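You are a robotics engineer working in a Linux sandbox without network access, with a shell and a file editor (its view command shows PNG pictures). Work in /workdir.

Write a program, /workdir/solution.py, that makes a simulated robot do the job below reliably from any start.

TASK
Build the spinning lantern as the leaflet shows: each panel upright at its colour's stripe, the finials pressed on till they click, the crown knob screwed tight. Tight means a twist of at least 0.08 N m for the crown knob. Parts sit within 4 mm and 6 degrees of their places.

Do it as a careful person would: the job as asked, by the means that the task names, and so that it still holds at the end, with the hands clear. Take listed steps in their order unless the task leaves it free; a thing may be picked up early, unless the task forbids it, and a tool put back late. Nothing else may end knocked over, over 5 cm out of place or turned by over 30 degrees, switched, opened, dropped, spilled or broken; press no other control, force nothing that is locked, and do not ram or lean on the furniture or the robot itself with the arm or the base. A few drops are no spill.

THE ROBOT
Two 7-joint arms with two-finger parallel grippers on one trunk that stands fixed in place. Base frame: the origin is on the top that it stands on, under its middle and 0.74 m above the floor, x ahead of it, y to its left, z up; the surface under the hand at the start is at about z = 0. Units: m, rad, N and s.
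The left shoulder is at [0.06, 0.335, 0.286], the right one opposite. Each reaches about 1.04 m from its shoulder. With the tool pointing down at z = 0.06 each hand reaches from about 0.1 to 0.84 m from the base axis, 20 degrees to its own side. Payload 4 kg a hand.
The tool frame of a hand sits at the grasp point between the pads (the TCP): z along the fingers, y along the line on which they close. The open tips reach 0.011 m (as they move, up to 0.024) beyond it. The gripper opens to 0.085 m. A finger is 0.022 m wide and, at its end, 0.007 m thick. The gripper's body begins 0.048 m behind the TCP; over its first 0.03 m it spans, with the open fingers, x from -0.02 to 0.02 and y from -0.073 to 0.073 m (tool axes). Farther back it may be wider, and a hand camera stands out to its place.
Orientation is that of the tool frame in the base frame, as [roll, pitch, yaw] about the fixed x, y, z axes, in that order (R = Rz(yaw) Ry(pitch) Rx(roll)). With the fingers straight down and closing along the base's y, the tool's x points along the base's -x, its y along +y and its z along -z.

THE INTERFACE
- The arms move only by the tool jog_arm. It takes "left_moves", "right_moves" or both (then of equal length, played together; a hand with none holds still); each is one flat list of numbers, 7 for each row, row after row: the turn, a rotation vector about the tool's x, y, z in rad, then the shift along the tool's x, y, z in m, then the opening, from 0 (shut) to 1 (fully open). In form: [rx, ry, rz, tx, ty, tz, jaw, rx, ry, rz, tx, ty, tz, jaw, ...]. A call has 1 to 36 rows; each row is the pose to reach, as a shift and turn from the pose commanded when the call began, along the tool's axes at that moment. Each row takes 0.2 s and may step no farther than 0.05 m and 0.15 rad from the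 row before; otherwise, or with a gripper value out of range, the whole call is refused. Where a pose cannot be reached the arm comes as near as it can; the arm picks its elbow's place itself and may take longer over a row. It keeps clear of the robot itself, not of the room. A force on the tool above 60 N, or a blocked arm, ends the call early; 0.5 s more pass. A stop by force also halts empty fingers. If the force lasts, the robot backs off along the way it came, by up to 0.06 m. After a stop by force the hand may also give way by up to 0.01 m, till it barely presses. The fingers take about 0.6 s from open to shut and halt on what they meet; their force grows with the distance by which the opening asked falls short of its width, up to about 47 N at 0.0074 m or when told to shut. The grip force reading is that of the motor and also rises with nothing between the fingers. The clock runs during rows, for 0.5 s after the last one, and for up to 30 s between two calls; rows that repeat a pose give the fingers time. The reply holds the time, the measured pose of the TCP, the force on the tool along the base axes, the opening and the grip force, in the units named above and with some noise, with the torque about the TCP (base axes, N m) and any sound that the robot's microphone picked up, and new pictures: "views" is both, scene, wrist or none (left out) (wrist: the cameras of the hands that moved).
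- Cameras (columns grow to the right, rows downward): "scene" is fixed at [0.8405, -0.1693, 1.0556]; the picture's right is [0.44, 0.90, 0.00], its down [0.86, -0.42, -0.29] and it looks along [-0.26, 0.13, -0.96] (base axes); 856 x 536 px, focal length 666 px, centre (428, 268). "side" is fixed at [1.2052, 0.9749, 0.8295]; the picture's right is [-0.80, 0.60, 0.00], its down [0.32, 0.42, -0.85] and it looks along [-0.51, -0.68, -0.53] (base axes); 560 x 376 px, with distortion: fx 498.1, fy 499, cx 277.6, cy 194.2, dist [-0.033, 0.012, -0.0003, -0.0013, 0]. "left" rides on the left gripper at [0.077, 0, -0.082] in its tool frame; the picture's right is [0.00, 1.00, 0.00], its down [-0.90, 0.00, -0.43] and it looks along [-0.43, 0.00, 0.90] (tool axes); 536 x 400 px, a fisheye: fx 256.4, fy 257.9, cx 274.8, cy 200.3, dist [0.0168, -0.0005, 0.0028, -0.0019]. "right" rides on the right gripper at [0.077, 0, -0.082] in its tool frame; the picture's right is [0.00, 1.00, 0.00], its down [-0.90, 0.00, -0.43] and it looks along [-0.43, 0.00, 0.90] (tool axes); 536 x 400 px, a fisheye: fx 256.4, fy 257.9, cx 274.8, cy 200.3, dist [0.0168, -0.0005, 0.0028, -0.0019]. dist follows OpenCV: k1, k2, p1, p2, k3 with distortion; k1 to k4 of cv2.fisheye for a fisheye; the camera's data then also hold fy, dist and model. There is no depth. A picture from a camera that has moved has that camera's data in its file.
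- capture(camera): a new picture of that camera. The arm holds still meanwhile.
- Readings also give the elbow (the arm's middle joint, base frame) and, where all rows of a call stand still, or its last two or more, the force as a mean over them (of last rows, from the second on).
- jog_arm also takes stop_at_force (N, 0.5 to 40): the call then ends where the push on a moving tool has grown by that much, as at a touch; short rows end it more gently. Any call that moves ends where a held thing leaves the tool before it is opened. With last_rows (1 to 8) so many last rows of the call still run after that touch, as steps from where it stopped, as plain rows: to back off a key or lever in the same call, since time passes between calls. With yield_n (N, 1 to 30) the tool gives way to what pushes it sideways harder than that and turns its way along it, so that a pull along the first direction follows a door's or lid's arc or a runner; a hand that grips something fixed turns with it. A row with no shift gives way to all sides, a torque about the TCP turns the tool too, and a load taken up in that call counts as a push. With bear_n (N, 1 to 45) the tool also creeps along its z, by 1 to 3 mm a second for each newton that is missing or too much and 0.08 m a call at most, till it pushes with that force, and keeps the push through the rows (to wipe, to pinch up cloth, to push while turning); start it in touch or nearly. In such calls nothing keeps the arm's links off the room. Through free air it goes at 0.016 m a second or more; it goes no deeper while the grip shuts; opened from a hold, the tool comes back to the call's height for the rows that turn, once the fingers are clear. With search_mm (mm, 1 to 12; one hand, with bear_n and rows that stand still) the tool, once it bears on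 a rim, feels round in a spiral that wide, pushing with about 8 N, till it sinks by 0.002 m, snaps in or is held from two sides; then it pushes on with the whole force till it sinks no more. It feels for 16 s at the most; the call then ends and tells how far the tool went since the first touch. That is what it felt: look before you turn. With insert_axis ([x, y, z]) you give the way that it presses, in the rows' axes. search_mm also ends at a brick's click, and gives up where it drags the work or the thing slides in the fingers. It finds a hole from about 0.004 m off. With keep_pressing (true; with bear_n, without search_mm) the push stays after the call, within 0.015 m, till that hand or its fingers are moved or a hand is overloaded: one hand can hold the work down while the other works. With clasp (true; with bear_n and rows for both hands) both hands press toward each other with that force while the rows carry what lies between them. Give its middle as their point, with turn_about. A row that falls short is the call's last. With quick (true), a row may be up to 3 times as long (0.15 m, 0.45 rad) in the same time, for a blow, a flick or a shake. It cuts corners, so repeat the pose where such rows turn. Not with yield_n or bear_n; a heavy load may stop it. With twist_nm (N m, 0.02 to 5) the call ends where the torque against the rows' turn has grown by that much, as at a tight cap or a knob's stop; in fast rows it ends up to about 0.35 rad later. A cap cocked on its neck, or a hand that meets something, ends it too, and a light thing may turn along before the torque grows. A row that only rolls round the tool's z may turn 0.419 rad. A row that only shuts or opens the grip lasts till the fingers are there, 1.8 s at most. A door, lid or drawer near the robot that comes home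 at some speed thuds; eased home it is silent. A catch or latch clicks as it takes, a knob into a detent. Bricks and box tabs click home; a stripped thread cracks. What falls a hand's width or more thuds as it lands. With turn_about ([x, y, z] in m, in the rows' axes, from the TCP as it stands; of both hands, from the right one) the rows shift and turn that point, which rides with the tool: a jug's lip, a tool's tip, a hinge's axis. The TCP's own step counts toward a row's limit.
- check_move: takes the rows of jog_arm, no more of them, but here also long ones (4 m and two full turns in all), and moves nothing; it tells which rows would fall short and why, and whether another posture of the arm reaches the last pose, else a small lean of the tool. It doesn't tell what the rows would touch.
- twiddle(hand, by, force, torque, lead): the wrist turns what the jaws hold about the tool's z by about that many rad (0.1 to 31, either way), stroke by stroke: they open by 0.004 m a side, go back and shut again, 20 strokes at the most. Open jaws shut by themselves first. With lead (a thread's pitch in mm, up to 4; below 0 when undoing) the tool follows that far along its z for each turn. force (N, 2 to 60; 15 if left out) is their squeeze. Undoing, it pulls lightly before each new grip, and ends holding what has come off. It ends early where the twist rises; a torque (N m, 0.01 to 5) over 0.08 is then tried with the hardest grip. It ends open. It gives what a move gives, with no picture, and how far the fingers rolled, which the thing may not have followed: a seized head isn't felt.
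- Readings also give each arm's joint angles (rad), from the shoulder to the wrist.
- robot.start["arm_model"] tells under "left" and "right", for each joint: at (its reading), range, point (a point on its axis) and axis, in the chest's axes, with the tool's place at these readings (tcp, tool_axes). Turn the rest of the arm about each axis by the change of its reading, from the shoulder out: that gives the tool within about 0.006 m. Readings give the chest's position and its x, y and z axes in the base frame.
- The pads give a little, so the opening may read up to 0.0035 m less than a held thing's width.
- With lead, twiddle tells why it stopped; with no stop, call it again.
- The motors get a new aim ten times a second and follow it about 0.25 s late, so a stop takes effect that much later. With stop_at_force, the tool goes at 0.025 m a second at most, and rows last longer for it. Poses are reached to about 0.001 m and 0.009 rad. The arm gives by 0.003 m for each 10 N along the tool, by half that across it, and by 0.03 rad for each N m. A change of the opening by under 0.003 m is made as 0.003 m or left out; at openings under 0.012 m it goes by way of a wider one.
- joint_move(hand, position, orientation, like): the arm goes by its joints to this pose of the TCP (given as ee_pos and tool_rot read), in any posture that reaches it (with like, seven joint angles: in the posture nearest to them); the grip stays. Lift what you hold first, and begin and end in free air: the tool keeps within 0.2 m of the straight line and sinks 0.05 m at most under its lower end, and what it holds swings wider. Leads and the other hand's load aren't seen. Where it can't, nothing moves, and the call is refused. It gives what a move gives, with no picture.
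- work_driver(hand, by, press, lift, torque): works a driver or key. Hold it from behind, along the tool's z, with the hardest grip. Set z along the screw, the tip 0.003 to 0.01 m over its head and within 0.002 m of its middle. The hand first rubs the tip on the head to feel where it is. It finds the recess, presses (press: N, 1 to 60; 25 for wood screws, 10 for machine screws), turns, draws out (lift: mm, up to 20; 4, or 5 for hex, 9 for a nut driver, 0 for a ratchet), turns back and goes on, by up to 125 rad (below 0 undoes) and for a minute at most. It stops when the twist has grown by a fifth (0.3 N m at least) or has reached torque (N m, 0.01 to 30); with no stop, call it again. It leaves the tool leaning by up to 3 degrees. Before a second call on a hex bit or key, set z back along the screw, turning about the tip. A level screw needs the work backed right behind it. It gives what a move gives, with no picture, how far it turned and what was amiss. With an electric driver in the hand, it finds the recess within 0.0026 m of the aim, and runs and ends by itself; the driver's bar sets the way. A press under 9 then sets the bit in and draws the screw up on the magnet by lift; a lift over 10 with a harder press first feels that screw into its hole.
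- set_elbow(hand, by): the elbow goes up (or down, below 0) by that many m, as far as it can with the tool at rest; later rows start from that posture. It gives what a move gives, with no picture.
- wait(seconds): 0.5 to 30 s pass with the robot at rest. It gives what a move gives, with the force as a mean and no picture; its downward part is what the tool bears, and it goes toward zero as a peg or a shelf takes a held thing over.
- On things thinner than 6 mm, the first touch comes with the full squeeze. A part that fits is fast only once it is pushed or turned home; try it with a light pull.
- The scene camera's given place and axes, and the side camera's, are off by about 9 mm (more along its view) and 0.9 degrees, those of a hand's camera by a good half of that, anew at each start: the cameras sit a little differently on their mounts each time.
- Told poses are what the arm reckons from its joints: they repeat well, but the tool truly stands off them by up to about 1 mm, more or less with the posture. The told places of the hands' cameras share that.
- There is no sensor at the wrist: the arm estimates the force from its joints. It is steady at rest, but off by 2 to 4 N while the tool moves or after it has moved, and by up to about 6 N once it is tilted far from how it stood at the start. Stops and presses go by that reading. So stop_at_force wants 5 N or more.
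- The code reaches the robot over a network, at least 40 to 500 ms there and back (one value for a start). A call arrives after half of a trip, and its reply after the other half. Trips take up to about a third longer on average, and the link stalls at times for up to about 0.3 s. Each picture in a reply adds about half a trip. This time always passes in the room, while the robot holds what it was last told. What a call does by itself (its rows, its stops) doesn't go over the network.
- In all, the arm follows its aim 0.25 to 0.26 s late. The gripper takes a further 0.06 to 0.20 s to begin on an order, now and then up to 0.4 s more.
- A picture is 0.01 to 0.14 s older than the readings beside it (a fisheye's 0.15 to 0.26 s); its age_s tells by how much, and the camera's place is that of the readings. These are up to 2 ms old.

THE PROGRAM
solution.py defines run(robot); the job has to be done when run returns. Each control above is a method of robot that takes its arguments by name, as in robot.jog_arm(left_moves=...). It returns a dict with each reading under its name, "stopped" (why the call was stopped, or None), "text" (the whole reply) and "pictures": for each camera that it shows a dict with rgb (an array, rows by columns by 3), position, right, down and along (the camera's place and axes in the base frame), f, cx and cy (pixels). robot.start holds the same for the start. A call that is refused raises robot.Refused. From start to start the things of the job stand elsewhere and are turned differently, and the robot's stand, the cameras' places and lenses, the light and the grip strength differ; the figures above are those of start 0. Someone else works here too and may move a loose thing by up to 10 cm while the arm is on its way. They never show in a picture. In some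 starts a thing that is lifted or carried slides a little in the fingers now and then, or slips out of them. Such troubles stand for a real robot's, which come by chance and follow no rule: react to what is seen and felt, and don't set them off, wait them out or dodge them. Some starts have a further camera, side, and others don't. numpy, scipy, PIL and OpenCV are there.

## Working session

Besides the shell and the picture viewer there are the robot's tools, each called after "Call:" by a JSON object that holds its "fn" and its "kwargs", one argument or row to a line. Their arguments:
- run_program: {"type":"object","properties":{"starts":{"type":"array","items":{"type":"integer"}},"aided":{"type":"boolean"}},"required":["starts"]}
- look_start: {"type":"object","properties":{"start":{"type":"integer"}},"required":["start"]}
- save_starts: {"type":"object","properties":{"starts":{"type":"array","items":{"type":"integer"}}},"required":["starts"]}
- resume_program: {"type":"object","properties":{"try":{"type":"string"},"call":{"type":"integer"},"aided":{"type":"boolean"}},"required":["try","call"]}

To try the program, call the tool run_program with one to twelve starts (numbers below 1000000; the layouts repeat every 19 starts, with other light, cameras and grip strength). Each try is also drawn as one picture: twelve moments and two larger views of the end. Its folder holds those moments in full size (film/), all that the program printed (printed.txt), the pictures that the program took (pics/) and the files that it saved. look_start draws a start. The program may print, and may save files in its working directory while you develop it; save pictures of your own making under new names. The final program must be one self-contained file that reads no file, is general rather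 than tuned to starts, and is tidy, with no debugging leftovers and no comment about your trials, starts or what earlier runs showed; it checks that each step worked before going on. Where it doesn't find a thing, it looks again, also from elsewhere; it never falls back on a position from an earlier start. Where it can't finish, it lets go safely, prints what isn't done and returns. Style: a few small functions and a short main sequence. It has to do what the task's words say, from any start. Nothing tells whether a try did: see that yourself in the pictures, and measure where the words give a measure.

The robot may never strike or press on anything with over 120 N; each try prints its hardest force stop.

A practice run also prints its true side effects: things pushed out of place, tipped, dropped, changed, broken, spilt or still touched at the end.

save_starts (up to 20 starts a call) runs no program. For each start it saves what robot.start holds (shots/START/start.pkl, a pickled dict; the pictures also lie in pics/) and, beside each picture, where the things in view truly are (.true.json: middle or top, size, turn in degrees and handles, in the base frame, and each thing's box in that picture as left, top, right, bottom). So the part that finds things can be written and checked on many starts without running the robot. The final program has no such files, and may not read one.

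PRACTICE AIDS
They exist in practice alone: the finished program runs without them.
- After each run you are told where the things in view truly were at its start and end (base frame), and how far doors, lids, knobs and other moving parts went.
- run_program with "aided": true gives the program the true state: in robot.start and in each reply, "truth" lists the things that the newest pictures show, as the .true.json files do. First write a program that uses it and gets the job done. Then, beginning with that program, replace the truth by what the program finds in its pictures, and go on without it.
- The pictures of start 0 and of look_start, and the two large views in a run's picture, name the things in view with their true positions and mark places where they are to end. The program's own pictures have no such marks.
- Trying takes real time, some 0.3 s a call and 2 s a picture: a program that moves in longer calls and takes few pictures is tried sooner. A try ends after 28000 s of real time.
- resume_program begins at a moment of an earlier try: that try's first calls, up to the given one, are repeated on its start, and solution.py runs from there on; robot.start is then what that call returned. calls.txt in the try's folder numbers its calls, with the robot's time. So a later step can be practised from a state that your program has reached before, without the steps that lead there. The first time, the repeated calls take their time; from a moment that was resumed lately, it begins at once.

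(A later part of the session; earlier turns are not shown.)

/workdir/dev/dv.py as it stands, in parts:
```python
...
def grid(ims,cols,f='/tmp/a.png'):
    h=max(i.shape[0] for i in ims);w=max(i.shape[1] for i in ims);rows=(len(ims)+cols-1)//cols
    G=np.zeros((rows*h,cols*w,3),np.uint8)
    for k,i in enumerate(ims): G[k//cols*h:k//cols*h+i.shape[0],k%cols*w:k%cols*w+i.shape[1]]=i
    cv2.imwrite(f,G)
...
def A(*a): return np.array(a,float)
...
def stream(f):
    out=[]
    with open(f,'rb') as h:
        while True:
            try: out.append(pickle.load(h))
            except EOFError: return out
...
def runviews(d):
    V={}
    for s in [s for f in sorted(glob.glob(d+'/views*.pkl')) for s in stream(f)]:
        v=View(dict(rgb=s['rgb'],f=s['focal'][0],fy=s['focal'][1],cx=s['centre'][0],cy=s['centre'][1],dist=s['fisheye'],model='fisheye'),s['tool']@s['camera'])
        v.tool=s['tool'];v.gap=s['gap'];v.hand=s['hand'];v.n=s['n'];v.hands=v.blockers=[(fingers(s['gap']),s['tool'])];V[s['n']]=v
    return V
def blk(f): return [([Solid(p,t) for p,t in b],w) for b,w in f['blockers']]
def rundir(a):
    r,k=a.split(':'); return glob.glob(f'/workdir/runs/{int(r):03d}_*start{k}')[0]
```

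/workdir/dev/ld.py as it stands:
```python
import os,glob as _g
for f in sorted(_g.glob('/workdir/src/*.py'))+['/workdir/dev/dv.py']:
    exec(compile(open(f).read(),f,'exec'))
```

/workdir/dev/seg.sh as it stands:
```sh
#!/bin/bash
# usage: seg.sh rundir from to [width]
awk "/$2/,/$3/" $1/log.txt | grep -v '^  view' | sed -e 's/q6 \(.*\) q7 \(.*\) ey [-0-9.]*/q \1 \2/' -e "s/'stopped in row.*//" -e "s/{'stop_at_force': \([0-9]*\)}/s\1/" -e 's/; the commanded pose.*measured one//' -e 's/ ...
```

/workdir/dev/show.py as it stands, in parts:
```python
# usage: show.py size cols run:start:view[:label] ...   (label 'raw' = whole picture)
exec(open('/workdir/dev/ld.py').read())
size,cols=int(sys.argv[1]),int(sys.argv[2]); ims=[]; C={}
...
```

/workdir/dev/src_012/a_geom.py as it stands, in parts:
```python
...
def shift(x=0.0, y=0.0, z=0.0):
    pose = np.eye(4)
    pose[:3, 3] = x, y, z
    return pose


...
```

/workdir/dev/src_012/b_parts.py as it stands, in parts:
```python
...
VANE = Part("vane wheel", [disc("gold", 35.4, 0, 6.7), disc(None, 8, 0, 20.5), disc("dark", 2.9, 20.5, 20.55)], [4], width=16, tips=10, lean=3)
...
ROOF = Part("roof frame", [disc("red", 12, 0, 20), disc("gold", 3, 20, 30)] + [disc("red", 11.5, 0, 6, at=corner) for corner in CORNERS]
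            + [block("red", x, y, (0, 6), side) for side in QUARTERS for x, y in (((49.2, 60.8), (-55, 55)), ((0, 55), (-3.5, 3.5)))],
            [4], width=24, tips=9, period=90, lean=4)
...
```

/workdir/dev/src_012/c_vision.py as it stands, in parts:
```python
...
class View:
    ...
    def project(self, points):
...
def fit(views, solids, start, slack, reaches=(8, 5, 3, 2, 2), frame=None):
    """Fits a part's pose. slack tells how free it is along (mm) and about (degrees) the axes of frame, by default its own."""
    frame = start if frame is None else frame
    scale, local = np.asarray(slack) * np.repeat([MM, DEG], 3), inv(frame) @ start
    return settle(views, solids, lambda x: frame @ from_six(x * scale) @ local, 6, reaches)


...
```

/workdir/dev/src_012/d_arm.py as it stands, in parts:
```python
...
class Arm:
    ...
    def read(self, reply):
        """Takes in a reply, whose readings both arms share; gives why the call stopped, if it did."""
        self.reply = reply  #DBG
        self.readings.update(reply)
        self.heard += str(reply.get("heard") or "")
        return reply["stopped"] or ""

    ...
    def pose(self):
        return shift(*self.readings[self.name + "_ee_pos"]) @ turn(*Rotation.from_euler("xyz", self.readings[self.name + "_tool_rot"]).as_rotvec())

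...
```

```bash
cd /workdir; dev/seg.sh runs/012_start21 'STEP 13 ' 'STEP 14 ' 210; cat > /tmp/crop.py <<'E'
# crop.py size cols x,y,z halfwidth_mm run:start:view ...
exec(open('/workdir/dev/ld.py').read())
size,cols=int(sys.argv[1]),int(sys.argv[2]); p=A(*map(float,sys.argv[3].split(','))); hw=float(sys.argv[4])*1e-3; ims=[];C={}
for a in sys.argv[5:]:
    r,k,n=a.split(':'); d=rundir(r+':'+k)
    if d not in C: C[d]=runviews(d)
    v=C[d][int(n)]; c=v.project(p); h=hw/np.linalg.norm(p-v.pose[:3,3])*v.focal[0]; sc=size/2/h
    im=cv2.warpAffine(v.rgb.astype(np.uint8)[:,:,::-1],np.array([[sc,0,size/2-sc*c[0]],[0,sc,size/2-sc*c[1]]]),(size,size),flags=cv2.INTER_CUBIC)
    cv2.putText(im,a,(3,14),0,.45,(0,0,0),3);cv2.putText(im,a,(3,14),0,.45,(255,255,255),1); ims.append(im)
grid(ims,cols)
E
cp /tmp/crop.py dev/crop.py; python3 dev/crop.py 320 4 0.605,0.012,0.12 70 12:21:{85,89,90,91,97,98,100,101,103,104,111,134}
```

```text
STEP 13 roof frame call 268 cpu 66 wall 1187
PICK roof frame left cost 0.22 grip [2.4 -1.4 34.7 | -170.8 45.8 14.9] at [468.0 354.4 8.1 | -0.0 0.1 10.9] goal [605.4 12.3 136.1 | -0.0 0.0 107.3]
l #269 play8  t 528.0 p [0.4708 0.3538 0.0932] err [0.1 -0.3 0.5 | -0.4 0.3 0.2] gap 0.036 0.1 F [-0.8 -0.1 -1.3] q 0.9 0.2  
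fit sight roof frame v87 sup 0.85/633 d [0.2 -0.4 0.1 | 0.1 -0.1 0.1] at [468.3 354.1 8.2 | 0.1 -0.1 11.0]
fit both roof frame v87 sup 0.83/1625 d [0.1 -0.1 -0.2 | 0.1 -0.0 0.0] at [468.1 354.3 7.9 | 0.1 0.0 10.9]
l #271 play2  t 529.4 p [0.4716 0.3523 0.0829] err [1.2 0.7 0.7 | 0.2 -0.1 0.1] gap 0.036 0.0 F [-0.7  0.6 -0.9] q 0.9 0.2  
l #272 play9 s8 t 531.7 p [0.4706 0.3541 0.0427] err [-0.4 -0.6 0.2 | 0.0 0.3 0.1] gap 0.036 0.1 F [ 0.2  0.8 -1. ] q 0.8 0.2  
l #273 play1  t 533.2 p [0.4705 0.3542 0.0427] err [-0.5 -0.7 0.2 | 0.1 0.3 0.1] gap 0.0236 22.2 F [ 0.   0.8 -0.3] q 0.8 0.2  
l #274 play7  t 535.2 p [0.4707 0.354  0.0838] err [-0.3 -0.6 0.1 | 0.0 0.3 0.1] gap 0.0236 23.2 F [-0.2  0.9 -1.2] q 0.9 0.2  
r #275 play12  t 538.3 p [ 0.4489 -0.3701  0.3406] err [-1.1 0.1 -0.6 | 0.1 0.0 -0.0] gap 0.014 0.1 F [ 0.2  0.5 -0.4] q 1.4 0.0  
l #276 play26  t 544.1 p [ 0.5983 -0.0187  0.2164] err [0.7 -0.1 -1.5 | -0.3 -0.2 0.2] gap 0.0236 22.5 F [-0.8  0.9  0.1] q 1.4 -1.8  
r #277 play17  t 548.3 p [ 0.4617 -0.1129  0.3008] err [0.4 -0.3 0.8 | -0.1 -0.2 0.1] gap 0.014 0.1 F [0.5 0.6 0.1] q 1.2 1.3  
fit lantern plinth v88 sup 0.73/605 d [-0.6 0.9 -0.9 | -0.0 -0.0 0.4] at [604.6 13.0 -1.1 | -0.0 -0.0 17.7]
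fit lantern plinth v89 sup 0.74/376 d [0.3 -0.6 1.1 | 0.0 0.0 -0.0] at [605.1 12.4 -0.0 | -0.0 0.0 17.7]
fit load roof frame v88 sup 0.77/935 d [0.1 0.1 -0.3 | -0.2 0.2 0.1] at [597.8 -20.9 181.4 | -0.7 -0.0 107.3]
fit load roof frame v89 sup 0.77/935 d [0.1 0.1 -0.3 | -0.2 0.2 0.1] at [597.8 -20.9 181.4 | -0.7 -0.0 107.3]
in hand change [0.1 -0.2 0.3 | -0.3 -0.0 -0.1] first 0.77
fit host post v88 sup 0.75/39 d [0.0 -0.0 0.0 | 0.0 -0.1 -0.3] at [674.3 -22.5 8.9 | 0.0 -0.1 17.5]
fit host post v89 sup 0.75/39 d [0.0 -0.0 0.0 | 0.0 -0.1 -0.3] at [674.3 -22.5 8.9 | 0.0 -0.1 17.5]
fit host post v88 sup 0.83/41 d [0.0 0.2 0.0 | -0.1 -0.2 -0.0] at [569.0 -56.5 8.8 | -0.1 -0.2 17.8]
fit host post v89 sup 0.83/41 d [0.0 0.2 0.0 | -0.1 -0.2 -0.0] at [569.0 -56.5 8.8 | -0.1 -0.2 17.8]
fit host post v88 sup 0.69/49 d [-0.0 -0.1 -0.0 | 0.1 -0.0 0.0] at [640.3 82.5 8.8 | 0.1 0.0 17.9]
fit host post v89 sup 0.69/49 d [-0.0 -0.1 -0.0 | 0.1 -0.0 0.0] at [640.3 82.5 8.8 | 0.1 0.0 17.9]
fit host post v88 sup 0.84/104 d [-0.2 0.0 -0.1 | 0.2 -0.1 1.0] at [535.3 48.5 9.1 | 0.2 -0.1 18.7]
fit host post v89 sup 0.84/104 d [-0.2 0.0 -0.1 | 0.2 -0.1 1.0] at [535.3 48.5 9.1 | 0.2 -0.1 18.7]
offsets [[-0.1, -0.1, 0.0], [-0.6, 0.4, 0.0], [0.1, -0.4, -0.0], [-0.2, -0.5, -0.1]]
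l #280 play7  t 553.0 p [0.6049 0.0153 0.2021] err [0.4 -0.3 -0.2 | 0.3 0.2 -0.2] gap 0.0236 22.4 F [-1.2 -0.2 -0.3] q 1.4 -1.7  
l #281 play19 s8 t 557.4 p [0.6055 0.0145 0.1708] err [-0.4 0.3 -0.0 | 0.1 0.1 -0.0] gap 0.0236 22.8 F [-0.5  0.1  0.8] q 1.3 -1.7 TOUCH row 19 {
height 0.8 lateral [ 0.1818 -0.4904]
l #282 play1  t 558.4 p [0.6055 0.0145 0.1708] err [-0.4 0.3 -0.0 | 0.2 0.1 -0.0] gap 0.0356 0.1 F [-0.2  0.   0.5] q 1.3 -1.7  
l #283 play4  t 559.8 p [0.6051 0.0145 0.2169] err [-0.6 -0.1 -0.2 | 0.1 0.1 -0.0] gap 0.0356 0.0 F [-0.7  0.7 -1.4] q 1.4 -1.7  
fit lantern plinth v90 sup 0.40/973 d [-0.2 -0.3 0.5 | -0.0 0.0 0.1] at [604.5 12.6 -0.6 | -0.0 -0.0 17.8]
fit lantern plinth v91 sup 0.45/507 d [0.9 -1.3 1.2 | 0.0 0.0 -0.6] at [605.8 12.0 0.0 | 0.0 0.0 17.1]
fit placed roof frame v90 sup 0.63/912 d [-0.1 -0.3 1.0 | 0.0 0.0 -0.0] at [604.6 12.7 136.2 | 0.0 0.0 17.7]
fit placed roof frame v91 sup 0.63/912 d [-0.1 -0.3 1.0 | 0.0 0.0 -0.0] at [604.6 12.7 136.2 | 0.0 0.0 17.7]
STEP 14 finial call 285 cpu 71 wall 1261
```

View /tmp/a.png

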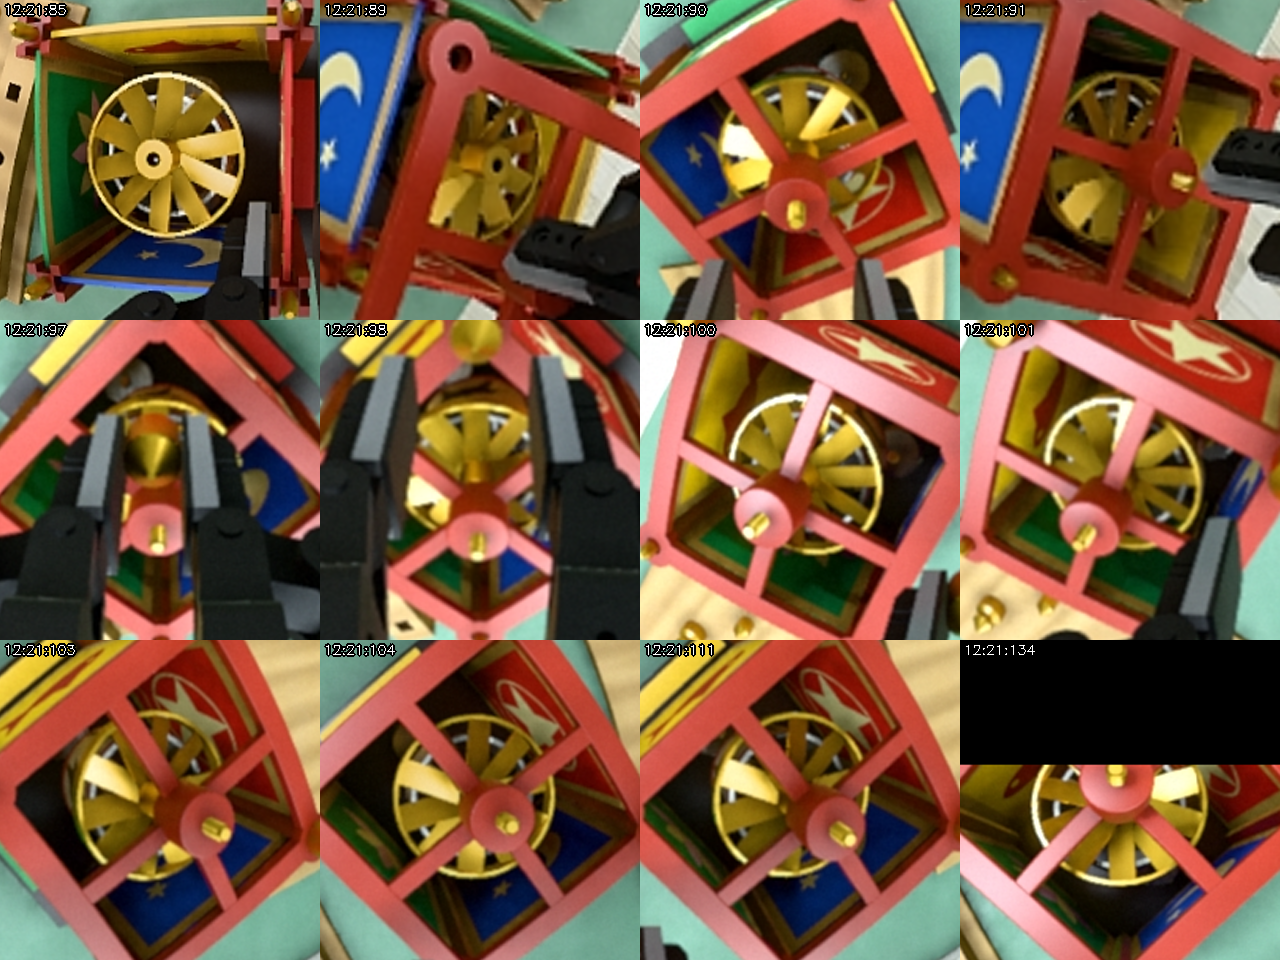

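```bash
cd /workdir; cat > /tmp/v1.py <<'E'
exec(open('/workdir/dev/ld.py').read())
d=rundir(sys.argv[1]); V=runviews(d); F=stream(d+'/fits.pkl'); ims=[]
for f in F:
    if f['label']=='lantern' and f['n']>=int(sys.argv[2]):
        v=V[f['n']]; v.blockers=blk(f)+[(ROOF.solids,f['pose']@shift(z=.1363))]; P=f['pose']@shift(z=.111)
        r=max((fit([v],VANE.solids,P@shift(x,y),(4,4,.5,1,1,1)) for x in (-.006,0,.006) for y in (-.006,0,.006)),key=lambda r:r.support)
        print(f['n'],v.hand[0],'%.2f/%d'%(r.support,r.count),((r.pose-P)[:2,3]*1e3).round(1),end='; ')
E
python3 /tmp/v1.py 12:21 90;  dev/seg.sh runs/012_start21 'STEP 14 ' 'STEP 15 ' 210;
```

```text
90 l 0.46/79 [0.5 1.3]; 91 r 0.72/24 [-1.1 -0.1]; 97 l 0.86/14 [-2.7  1.9]; 98 l 0.70/32 [ 1.  -0.7]; 100 l 0.63/76 [0.2 3.9]; 101 l 0.59/65 [-0.9  4.6]; 103 l 0.65/78 [-0.5  2. ]; 104 l 0.49/101 [-1.4  0.2]; 105 l 0.74/53 [-0.3  0.8]; 111 l 0.51/82 [-2.4 -0.7]; 112 l 0.67/70 [-3.5 -0.6]; 134 l 0.52/72 [ 0.7 -0.5]; 135 l 0.41/107 [-1.6 -0.2]; 137 l 0.60/96 [-0.8  0.4]; 138 l 0.54/81 [-3.   0.6]; 139 l 0.44/76 [-1.8  3. ]; 140 l 0.56/73 [-3.3  0.4]; STEP 14 finial call 285 cpu 71 wall 1261
PICK finial left cost 0.53 grip [-2.9 0.0 29.0 | 179.3 -0.0 15.7] at [653.7 271.1 8.0 | -0.1 0.0 -6.2] goal [674.6 -24.4 142.5 | -0.0 0.0 -27.9]
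l #286 play18  t 566.0 p [0.65   0.2718 0.0853] err [-1.0 -0.3 0.6 | 0.1 -0.2 -0.1] gap 0.0284 0.1 F [ 0.6  0.2 -0.6] q 0.7 -0.1  
fit sight finial v92 sup 0.00/34 d [-0.6 0.0 0.0 | 0.0 -0.0 -0.0] at [653.1 271.2 8.0 | -0.1 0.0 -6.2]
! not sighted
l #288 play4  t 567.6 p [0.5926 0.2212 0.1903] err [-1.1 -0.1 -0.3 | -0.2 0.1 0.1] gap 0.0284 0.0 F [ 0.7  0.8 -0.5] q 1.2 -0.3  
l #290 play4  t 569.3 p [0.593  0.3217 0.1898] err [-0.7 -0.6 0.2 | -0.3 0.0 -0.0] gap 0.0284 0.0 F [ 0.  -0.1  0. ] q 1.2 -0.1  
l #292 play3  t 570.8 p [0.6595 0.2709 0.1896] err [-0.5 0.2 0.4 | 0.3 0.0 -0.0] gap 0.0284 0.0 F [-0.1  1.3 -0.2] q 1.3 -0.1  
found finial [571.1 235.8 9.5 | -0.1 0.1 -0.7] 0.99
PICK finial left cost 0.53 grip [-2.9 0.0 29.0 | 179.3 -0.0 15.7] at [654.5 319.1 8.0 | 0.0 -0.1 -8.9] goal [674.6 -24.4 142.5 | -0.0 0.0 -27.9]
l #294 play4  t 573.8 p [0.6507 0.3192 0.0863] err [-0.8 0.4 -0.4 | -0.1 -0.2 0.0] gap 0.0284 0.1 F [ 0.9 -0.6 -0.4] q 0.7 0.0  
fit sight finial v96 sup 0.97/34 d [0.4 -0.6 0.0 | -0.2 -0.1 2.2] at [654.7 318.4 8.0 | -0.2 -0.2 -6.7]
fit both finial v96 sup 0.91/91 d [0.3 -0.5 -0.0 | -0.2 -0.2 2.1] at [654.7 318.5 8.0 | -0.2 -0.3 -6.8]
l #296 play2  t 575.0 p [0.6512 0.3199 0.0759] err [-0.7 -0.6 0.1 | 0.1 0.2 -0.0] gap 0.0284 0.1 F [ 0.6 -1.   0.3] q 0.7 0.0  
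l #297 play8 s8 t 577.2 p [0.6515 0.3188 0.0366] err [-0.2 0.3 0.4 | 0.1 0.2 0.0] gap 0.0284 0.0 F [ 1.6 -0.6 -0.3] q 0.6 0.0  
l #298 play1  t 578.2 p [0.6514 0.3189 0.0372] err [-0.2 0.2 -0.2 | 0.1 0.2 0.0] gap 0.0156 25.9 F [ 0.5 -0.9 -0.4] q 0.6 0.0  
l #299 play6  t 580.0 p [0.652  0.3189 0.0763] err [0.3 0.3 -0.1 | 0.1 0.2 0.0] gap 0.0156 26.2 F [ 0.  -0.1 -1.3] q 0.7 0.0  
l #300 play24  t 585.4 p [ 0.6418 -0.0063  0.2023] err [0.8 -0.7 -0.5 | 0.1 0.1 -0.2] gap 0.0156 25.2 F [ 0.6 -0.7  0. ] q 1.2 -0.1  
fit lantern plinth v97 sup 0.61/545 d [-0.7 1.0 0.1 | -0.0 -0.0 0.6] at [604.9 12.7 0.1 | 0.0 -0.0 17.7]
fit load finial v97 sup 0.48/26 d [0.2 0.0 -0.3 | -0.0 0.0 0.0] at [644.8 -7.9 172.8 | 0.0 -0.0 -27.7]
in hand change [0.2 -0.0 0.4 | -0.0 -0.0 -0.0] first 0.51
fit host post v97 sup 0.53/30 d [-0.0 -0.0 0.0 | -0.0 -0.1 0.0] at [674.6 -22.8 10.0 | -0.0 -0.1 17.8]
offsets [[-0.2, -0.1, 0.0]]
l #302 play7  t 588.4 p [ 0.6714 -0.0213  0.1983] err [0.5 -0.4 -0.1 | -0.1 -0.2 -0.1] gap 0.0156 25.4 F [ 0.3 -0.3 -0.6] q 1.3 -0.1  
l #303 play16 s8 t 592.3 p [ 0.6723 -0.0223  0.1728] err [1.6 0.1 0.2 | -0.1 0.2 -0.1] gap 0.0156 25.0 F [ 0.2 -0.3  0.9] q 1.2 -0.1 TOUCH row 16 {
height 0.7 lateral [ 1.3116 -0.8758]
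l #304 play1  t 593.3 p [ 0.6712 -0.0219  0.173 ] err [0.5 0.2 -0.2 | -0.1 0.2 -0.1] gap 0.0268 0.0 F [ 0.9 -0.9  0.1] q 1.2 -0.1  
l #305 play4  t 594.7 p [ 0.6713 -0.0216  0.2164] err [0.5 -0.1 -0.0 | -0.1 0.1 -0.1] gap 0.0268 0.1 F [ 0.9 -0.1 -1.2] q 1.3 -0.1  
fit lantern plinth v98 sup 0.70/488 d [0.1 -0.0 -0.1 | 0.0 0.0 -0.1] at [605.0 12.7 -0.1 | 0.0 0.0 17.6]
fit placed finial v98 sup 0.85/21 d [0.3 -0.1 -0.2 | 0.0 0.1 -0.0] at [674.3 -23.0 142.3 | 0.0 0.1 17.7]
l #307 play1  t 596.7 p [ 0.6714 -0.0214  0.2164] err [0.3 -0.3 -0.0 | -0.1 0.2 -0.0] gap 0.0 31.7 F [ 0.9  0.  -1.2] q 1.3 -0.1  
l #308 play2  t 597.7 p [ 0.6709 -0.0206  0.1959] err [0.4 -0.7 0.7 | -0.1 -0.0 -0.0] gap 0.0 31.2 F [-0.2 -1.  -0.3] q 1.3 -0.1  
l #309 play7 s8 t 599.7 p [ 0.6714 -0.0212  0.1885] err [2.2 -0.4 -5.7 | -0.1 0.4 -0.1] gap 0.0 28.9 F [ 0.2 -0.4  5.8] q 1.2 -0.1  
tip at -0.0
l #310 play17 s16 t 602.1 p [ 0.6723 -0.0216  0.1878] err [2.1 -0.4 0.8 | -0.3 0.7 -0.1] gap 0.0 28.7 F [-0.7 -0.4  1.5] q 1.2 -0.1 TOUCH row 9  {'heard': 'snap', 
l #311 play2  t 603.1 p [ 0.6717 -0.021   0.2122] err [1.1 -0.7 1.6 | 0.1 -0.0 -0.0] gap 0.0 31.5 F [ 0.4 -0.4 -0.9] q 1.3 -0.1  
STEP 15 finial call 311 cpu 74 wall 1355
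```

```bash
cd /workdir; ls runs/012_start21/film runs/012_start21/pics | head -50; for k in 24 27 30 20 25; do echo; echo $k; n=$(awk '/^STEP 13 /{f=1} f&&/^  view/{print $2; exit}' runs/012_start$k/log.txt); python3 /tmp/v1.py 12:$k $((n+3)); done
```

```text
runs/012_start21/film:
00_0s.png
01_30s.png
02_100s.png
03_145s.png
04_205s.png
05_290s.png
06_363s.png
07_500s.png
08_690s.png
09_856s.png
10_1035s.png
11_1159s.png

runs/012_start21/pics:
000_left.json
000_left.png
000_right.json
000_right.png
000_scene.json
000_scene.png
000_side.json
000_side.png
005_scene.json
005_scene.png
008_right.json
008_right.png
010_right.json
010_right.png
013_right.json
013_right.png
015_right.json
015_right.png
018_right.json
018_right.png
021_right.json
021_right.png
024_right.json
024_right.png
026_right.json
026_right.png
028_right.json
028_right.png
031_left.json
031_left.png
033_left.json
033_left.png
036_left.json
036_left.png
038_left.json

24
86 l 0.47/89 [-2.6  0.4]; 87 r 0.62/18 [ 1.  -0.1]; 89 l 0.57/48 [-2.8  2.1]; 90 l 0.52/35 [-3.5  3. ]; 93 l 0.68/73 [-3.  -1.3]; 94 l 0.83/36 [-4.4 -0.9]; 97 l 0.51/94 [1.2 1.3]; 98 l 0.46/90 [0.3 2.4]; 102 l 0.76/83 [ 0.4 -2.1]; 103 l 0.72/97 [-0.2 -1.6]; 105 l 0.60/95 [ 0.2 -1.3]; 106 l 0.51/80 [-1.5 -0.8]; 
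27
83 l 0.49/93 [-1.4  0.8]; 84 r 0.59/23 [ 0.8 -1.1]; 86 l 0.69/57 [-3.   3.4]; 87 l 0.77/34 [-3.   4.7]; 89 l 0.64/76 [-2.7 -1.9]; 90 l 0.78/42 [-3.7 -1.7]; 93 l 0.55/80 [2.  3.5]; 94 l 0.58/70 [1.  4.3]; 97 l 0.50/66 [ 2.  -1.3]; 98 l 0.48/106 [ 1.  -0.9]; 100 l 0.54/98 [ 0.6 -0.6]; 101 l 0.48/82 [2.3 2.5]; 
30
107 l 0.58/74 [-2.4  2.1]; 108 r 0.55/37 [0.7 6.7]; 110 l 0.85/42 [-3.7  3.1]; 111 l 0.83/24 [1.  0.3]; 114 l 0.58/73 [1.1 3.7]; 115 l 0.57/65 [0.2 4.8]; 118 l 0.65/79 [-2.4 -1.7]; 119 l 0.64/70 [-3.4 -0.8]; 123 l 0.57/80 [ 0.7 -1.3]; 124 l 0.48/105 [-0.3 -1. ]; 128 l 0.59/92 [ 1.1 -1.4]; 129 l 0.36/80 [ 2.9 -0.6]; 
20
85 l 0.64/85 [-3.  -0.1]; 86 r 0.75/20 [ 2.3 -3.7]; 88 l 0.71/51 [-4.1  1.2]; 89 l 0.62/35 [ 1.  -0.4]; 91 l 0.57/74 [-0.2  3.5]; 92 l 0.57/63 [-1.4  3.9]; 98 l 0.56/75 [1.  1.2]; 99 l 0.62/67 [-2.8 -2.1]; 102 l 0.45/83 [ 1.6 -1.3]; 103 l 0.53/97 [-0.2 -0.7]; 105 l 0.55/89 [ 1.2 -1. ]; 106 l 0.40/72 [-0.2 -2.2]; 
25
87 l 0.50/90 [-2.4  0.7]; 88 r 0.76/17 [1.3 0. ]; 90 l 0.68/60 [-0.1 -0.7]; 91 l 0.65/37 [ 0.6 -0.2]; 93 l 0.65/78 [-3.6 -2.1]; 94 l 0.63/53 [-4.7 -1.7]; 96 l 0.62/87 [1.6 2.7]; 97 l 0.53/78 [0.7 3.2]; 101 l 0.56/78 [ 1.4 -2.3]; 102 l 0.64/106 [ 0.5 -1.3]; 105 l 0.48/102 [-0.  -0.8]; 106 l 0.51/85 [2.8 0. ]; 
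```

```bash
cd /workdir; dev/seg.sh runs/012_start21 'STEP 18 ' 'END' 230 | head -70; python3 dev/crop.py 320 4 0.605,0.012,0.12 70 12:21:{137,138,139,140,141,142,143,144,145,146,147,148}
```

```text
STEP 18 crown knob call 470 cpu 94 wall 1925
PICK crown knob left cost 0.10 grip [0.0 0.0 27.0 | 178.5 23.5 -0.0] at [604.2 298.9 8.0 | 0.1 0.1 -16.1] goal [605.6 12.1 162.6 | -0.0 0.0 -42.9]
l #471 play11  t 893.7 p [0.6043 0.2988 0.0993] err [0.1 0.0 0.3 | 0.1 -0.2 0.0] gap 0.038 0.0 F [-0.7 -0.4 -0.1] q 1.0 0.1  
fit sight crown knob v136 sup 0.85/58 d [0.2 0.9 -0.0 | -0.2 0.0 2.8] at [604.6 299.7 8.0 | -0.0 0.2 -13.2]
fit both crown knob v136 sup 0.75/157 d [0.1 0.5 -0.3 | -0.1 0.1 -1.6] at [604.4 299.4 7.7 | 0.0 0.3 -17.6]
l #473 play2  t 894.9 p [0.6052 0.3    0.0895] err [0.7 -0.7 0.1 | 0.2 -0.0 0.0] gap 0.038 0.0 F [ 1.1 -0.3  0.2] q 0.9 0.1  
l #474 play11 s8 t 897.7 p [0.6047 0.2992 0.0352] err [0.2 0.2 -0.1 | 0.2 0.0 0.0] gap 0.038 0.2 F [ 0.  -0.5  1. ] q 0.8 0.1  
l #475 play1  t 898.9 p [0.6045 0.2992 0.0348] err [-0.0 0.2 0.3 | 0.2 -0.0 0.0] gap 0.026 30.6 F [-0.2 -0.6  1. ] q 0.8 0.1  
l #476 play8  t 901.1 p [0.6046 0.3002 0.0899] err [0.1 -0.9 -0.3 | 0.2 -0.0 0.0] gap 0.026 30.3 F [ 0.3 -0.2 -0.9] q 0.9 0.1  
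l #477 play21  t 906.0 p [0.5744 0.0283 0.2241] err [-0.1 0.3 -0.1 | -0.1 0.3 -0.0] gap 0.026 30.3 F [ 0.4  0.2 -0.6] q 1.4 0.0  
fit lantern plinth v137 sup 0.60/833 d [-0.3 -0.2 -0.5 | 0.0 -0.0 0.2] at [605.3 11.9 0.0 | 0.0 -0.0 17.2]
fit load crown knob v137 sup 0.83/61 d [-0.4 0.0 -0.6 | 0.2 -1.0 0.0] at [574.2 28.5 196.8 | -0.3 -1.4 -42.9]
in hand change [-0.6 -0.2 0.6 | -0.1 1.1 -0.0] first 0.84
fit host roof frame v137 sup 0.59/576 d [0.0 0.0 -0.0 | 0.2 0.2 -0.1] at [604.0 12.9 135.1 | 0.2 0.2 17.8]
offsets [[0.1, -0.1, -0.0]]
l #479 play7  t 909.3 p [0.6057 0.011  0.2103] err [-0.3 0.4 -0.7 | 0.1 0.3 0.2] gap 0.026 30.4 F [ 1.1 -0.6  0.2] q 1.5 -0.0  
l #480 play13 s8 t 912.5 p [0.606  0.0107 0.1889] err [0.1 0.5 -6.6 | 0.2 0.5 0.2] gap 0.026 30.3 F [-0.5 -0.4  6.6] q 1.4 0.0  
height -0.4 lateral [-0.03   -0.5705]
l #481 twiddle t 975.7 p [0.6066 0.0103 0.1868] err [0.0 0.0 0.0 | -0.0 0.0 0.0] gap 0.0388 0.1 F [-0.6 -0.2 -1. ] q 1.5 2.7  {'fingers rolled': 15.533, 'strokes': 6}
TEXT fingers rolled: 15.533 | strokes: 6 [0.1, 0.01, -0.07]
l #482 twiddle t 1035.4 p [0.6067 0.0116 0.1875] err [0.0 0.0 0.0 | -0.0 0.0 -0.0] gap 0.0388 0.0 F [ 0.5 -0.3 -0.7] q 1.4 2.7  {'fingers rolled': 12.566, 'strokes': 5}
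TEXT fingers rolled: 12.566 | strokes: 5 [0.08, 0.12, 0.08]
l #483 twiddle t 1098.6 p [0.6067 0.0131 0.1861] err [0.0 0.0 -0.0 | 0.0 -0.0 0.0] gap 0.0384 0.1 F [ 0.4 -0.3  0.2] q 1.4 0.2 the twist at the wrist rose to the torque asked for {'fingers rolled': 9.774, 'strokes': 6}
TEXT fingers rolled: 9.774 | strokes: 6 | stopped: the twist at the wrist rose to the torque asked for [-0.01, 0.02, -0.06]
l #484 play1  t 1099.9 p [0.6067 0.0131 0.1861] err [0.0 0.0 -0.0 | 0.0 -0.0 0.0] gap 0.0356 0.0 F [ 0.3 -0.3  0.1] q 1.4 0.2  
l #485 play4  t 1101.3 p [0.6062 0.0135 0.2459] err [-0.6 0.0 -0.2 | 0.0 -0.0 0.0] gap 0.0356 0.1 F [ 1.6  0.3 -0.6] q 1.6 0.2  
fit lantern plinth v138 sup 0.56/858 d [1.2 0.7 0.1 | 0.0 0.0 0.1] at [606.3 12.8 0.1 | 0.0 0.0 17.3]
fit placed crown knob v138 sup 0.31/59 d [0.5 -0.7 -0.2 | -0.1 0.2 0.0] at [606.1 11.3 161.8 | -0.1 0.2 17.2]
l #487 play3  t 1103.6 p [ 0.5739 -0.0246  0.2561] err [0.2 -0.0 -0.4 | -0.1 -0.1 -0.1] gap 0.0356 0.1 F [ 0.1  0.2 -1.5] q 1.6 0.1  
fit lantern plinth v139 sup 0.54/796 d [0.4 -0.2 0.0 | 0.0 -0.0 0.2] at [606.7 12.8 0.2 | 0.0 0.0 17.5]
fit placed crown knob v139 sup 0.27/54 d [0.4 -1.2 -1.0 | 0.6 -0.3 0.0] at [606.0 10.8 161.0 | 0.6 -0.2 17.3]
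l #489 play4  t 1106.1 p [0.6395 0.0511 0.2654] err [-0.0 -0.2 0.4 | -0.2 -0.1 -0.0] gap 0.0356 0.0 F [ 0.7 -0.2 -1.6] q 1.7 0.3  
fit lantern plinth v140 sup 0.54/774 d [-0.8 -0.4 -0.4 | -0.0 0.0 -0.1] at [606.1 12.2 -0.3 | 0.0 0.0 17.4]
fit placed crown knob v140 sup 0.55/53 d [3.2 -0.1 -1.8 | 0.1 1.2 0.0] at [608.4 12.7 160.2 | -0.1 1.2 17.3]
! not confirmed
l #491 play8  t 1109.2 p [ 0.5461 -0.0364  0.2001] err [-0.1 -0.1 -0.0 | -0.2 -0.1 0.1] gap 0.0356 0.0 F [ 1.1  0.  -1.8] q 1.3 -0.6  
l #493 play6  t 1111.2 p [0.5461 0.0635 0.1998] err [-0.1 0.0 -0.0 | -0.0 -0.0 0.1] gap 0.0356 0.1 F [ 1.2 -0.7 -1.2] q 1.2 -0.5  
l #495 play8  t 1113.5 p [0.6263 0.0135 0.1923] err [0.1 0.0 -0.3 | -0.0 -0.0 0.1] gap 0.0356 0.1 F [-0.6 -0.7 -0.5] q 1.5 -0.5  
l #497 play8  t 1117.1 p [0.6396 0.2197 0.2204] err [-0.4 0.3 -0.4 | -0.0 0.1 0.0] gap 0.0356 0.0 F [ 0.3 -0.5 -1.1] q 1.4 -0.2  
l #499 play5  t 1118.9 p [0.4998 0.2197 0.22  ] err [-0.2 0.3 0.0 | -0.0 0.1 0.1] gap 0.0356 0.1 F [0.1 0.6 0.1] q 1.1 -0.2  
l #501 play6  t 1121.6 p [0.4999 0.4389 0.2205] err [-0.1 1.1 -0.5 | -0.0 0.1 0.1] gap 0.0356 0.0 F [-0.1 -1.1  0. ] q 1.1 0.3  
l #503 play5  t 1124.1 p [0.6396 0.4405 0.2201] err [-0.4 -0.5 -0.1 | -0.0 0.1 0.1] gap 0.0356 0.1 F [ 0.6  0.6 -1.5] q 1.4 0.2  
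r #505 play9  t 1128.6 p [ 0.6401 -0.1203  0.2203] err [0.1 0.3 -0.3 | -0.0 0.2 0.2] gap 0.014 0.1 F [0.4 1.4 0.4] q 1.4 -0.5  
r #507 play5  t 1130.4 p [ 0.4998 -0.1205  0.2199] err [-0.2 0.5 0.1 | -0.0 0.3 0.2] gap 0.014 0.0 F [1.2 0.9 1. ] q 1.2 -0.6  
r #509 play6  t 1132.4 p [ 0.5001 -0.3198  0.2201] err [0.1 -0.2 -0.1 | 0.1 0.3 0.2] gap 0.014 0.1 F [-1.   1.8  1.6] q 1.1 -0.1  
r #511 play5  t 1134.1 p [ 0.6408 -0.3193  0.2195] err [0.8 -0.7 0.5 | -0.0 0.0 -0.3] gap 0.014 0.1 F [-0.9  0.7  0.7] q 1.3 -0.1  
l #513 play6  t 1137.9 p [0.6401 0.2206 0.2198] err [0.1 -0.6 0.2 | -0.0 -0.0 0.1] gap 0.0356 0.0 F [ 0.4 -0.3 -1.2] q 1.4 -0.1  
l #515 play5  t 1139.8 p [0.4998 0.2196 0.2202] err [-0.2 0.4 -0.2 | -0.0 0.1 0.1] gap 0.0356 0.0 F [ 1.9 -1.3 -0.2] q 1.1 -0.2  
l #517 play6  t 1141.8 p [0.4992 0.4402 0.2203] err [-0.8 -0.2 -0.3 | -0.0 -0.1 -0.3] gap 0.0356 0.1 F [ 0.2 -0.4 -0.6] q 1.1 0.3  
l #519 play5  t 1143.6 p [0.6396 0.44   0.2197] err [-0.4 0.0 0.3 | 0.1 -0.1 -0.2] gap 0.0356 0.1 F [ 0.6  0.  -0.4] q 1.4 0.3  
r #521 play6  t 1147.3 p [ 0.6397 -0.1195  0.2204] err [-0.3 -0.5 -0.4 | -0.1 0.1 -0.3] gap 0.014 0.2 F [-1.7  0.4  1.3] q 1.4 -0.4  
r #523 play5  t 1149.0 p [ 0.4995 -0.1195  0.2206] err [-0.5 -0.5 -0.6 | 0.2 0.0 0.2] gap 0.014 0.0 F [-0.3  2.   0.3] q 1.2 -0.6  
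r #525 play6  t 1151.0 p [ 0.5    -0.3208  0.2199] err [0.0 0.8 0.1 | 0.1 -0.1 0.2] gap 0.014 0.0 F [0.2 0.9 0.8] q 1.1 -0.1  
r #527 play5  t 1152.8 p [ 0.6405 -0.319   0.22  ] err [0.5 -1.0 0.0 | -0.0 -0.2 0.1] gap 0.014 0.1 F [-0.5  2.1  0.4] q 1.3 -0.1  
r #529 play7  t 1156.5 p [ 0.4497 -0.3699  0.3406] err [-0.3 -0.1 -0.6 | -0.0 -0.1 0.2] gap 0.014 0.0 F [0.7 0.6 0.7] q 1.4 0.1  
l #530 play7  t 1158.7 p [0.4499 0.3695 0.3402] err [-0.1 0.5 -0.2 | 0.1 -0.0 -0.2] gap 0.0356 0.0 F [ 1.6 -0.1 -0.7] q 1.4 0.1  
END wall 2634
```

View /tmp/a.png

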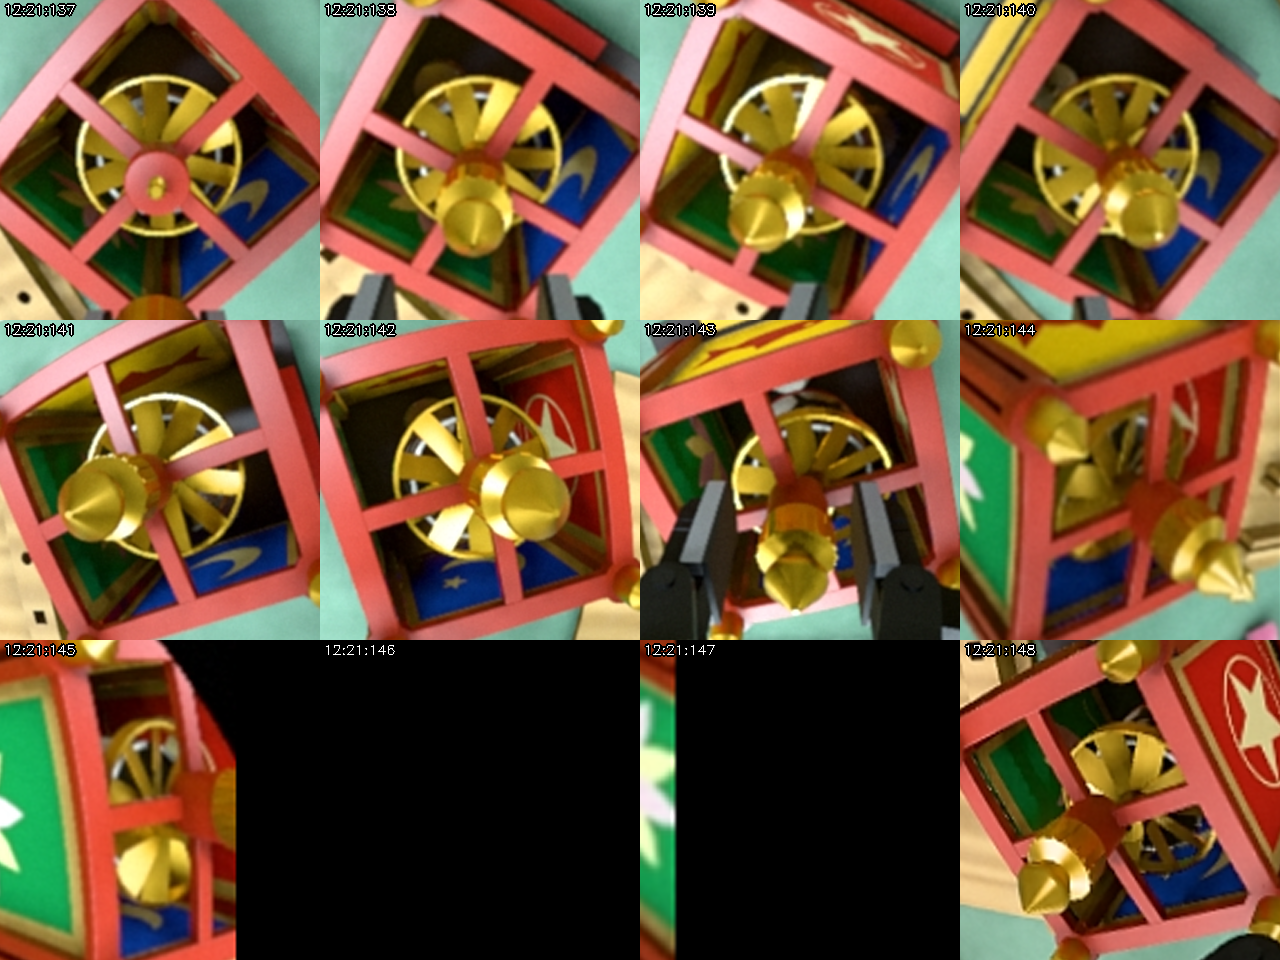

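```bash
cd /workdir; cat > /tmp/v2.py <<'E'
exec(open('/workdir/dev/ld.py').read())
d=rundir('12:21'); V=runviews(d); p=A(.6055,.0123,.1177); ims=[]; size=320
for n in (85,90,100,104,111,137,138,140,141,142,143,148):
    v=V[n]; c=v.project(p); h=.055/np.linalg.norm(p-v.pose[:3,3])*v.focal[0]; sc=size/2/h; M=np.array([[sc,0,size/2-sc*c[0]],[0,sc,size/2-sc*c[1]]])
    im=cv2.warpAffine(v.rgb.astype(np.uint8)[:,:,::-1],M,(size,size),flags=cv2.INTER_CUBIC)
    a=np.linspace(0,6.28,40)
    for off,col in ((A(0,0,0),(255,255,0)),(A(-.005,-.006,0),(255,0,255))):
        for q in v.project(p+off+.0354*np.c_[np.cos(a),np.sin(a),0*a])*sc+M[:,2]: cv2.circle(im,(int(q[0]),int(q[1])),1,col,-1)
    cv2.putText(im,str(n),(3,14),0,.45,(255,255,255),1); ims.append(im)
grid(ims,4)
E
python3 /tmp/v2.py
```

```text
(no output)
```

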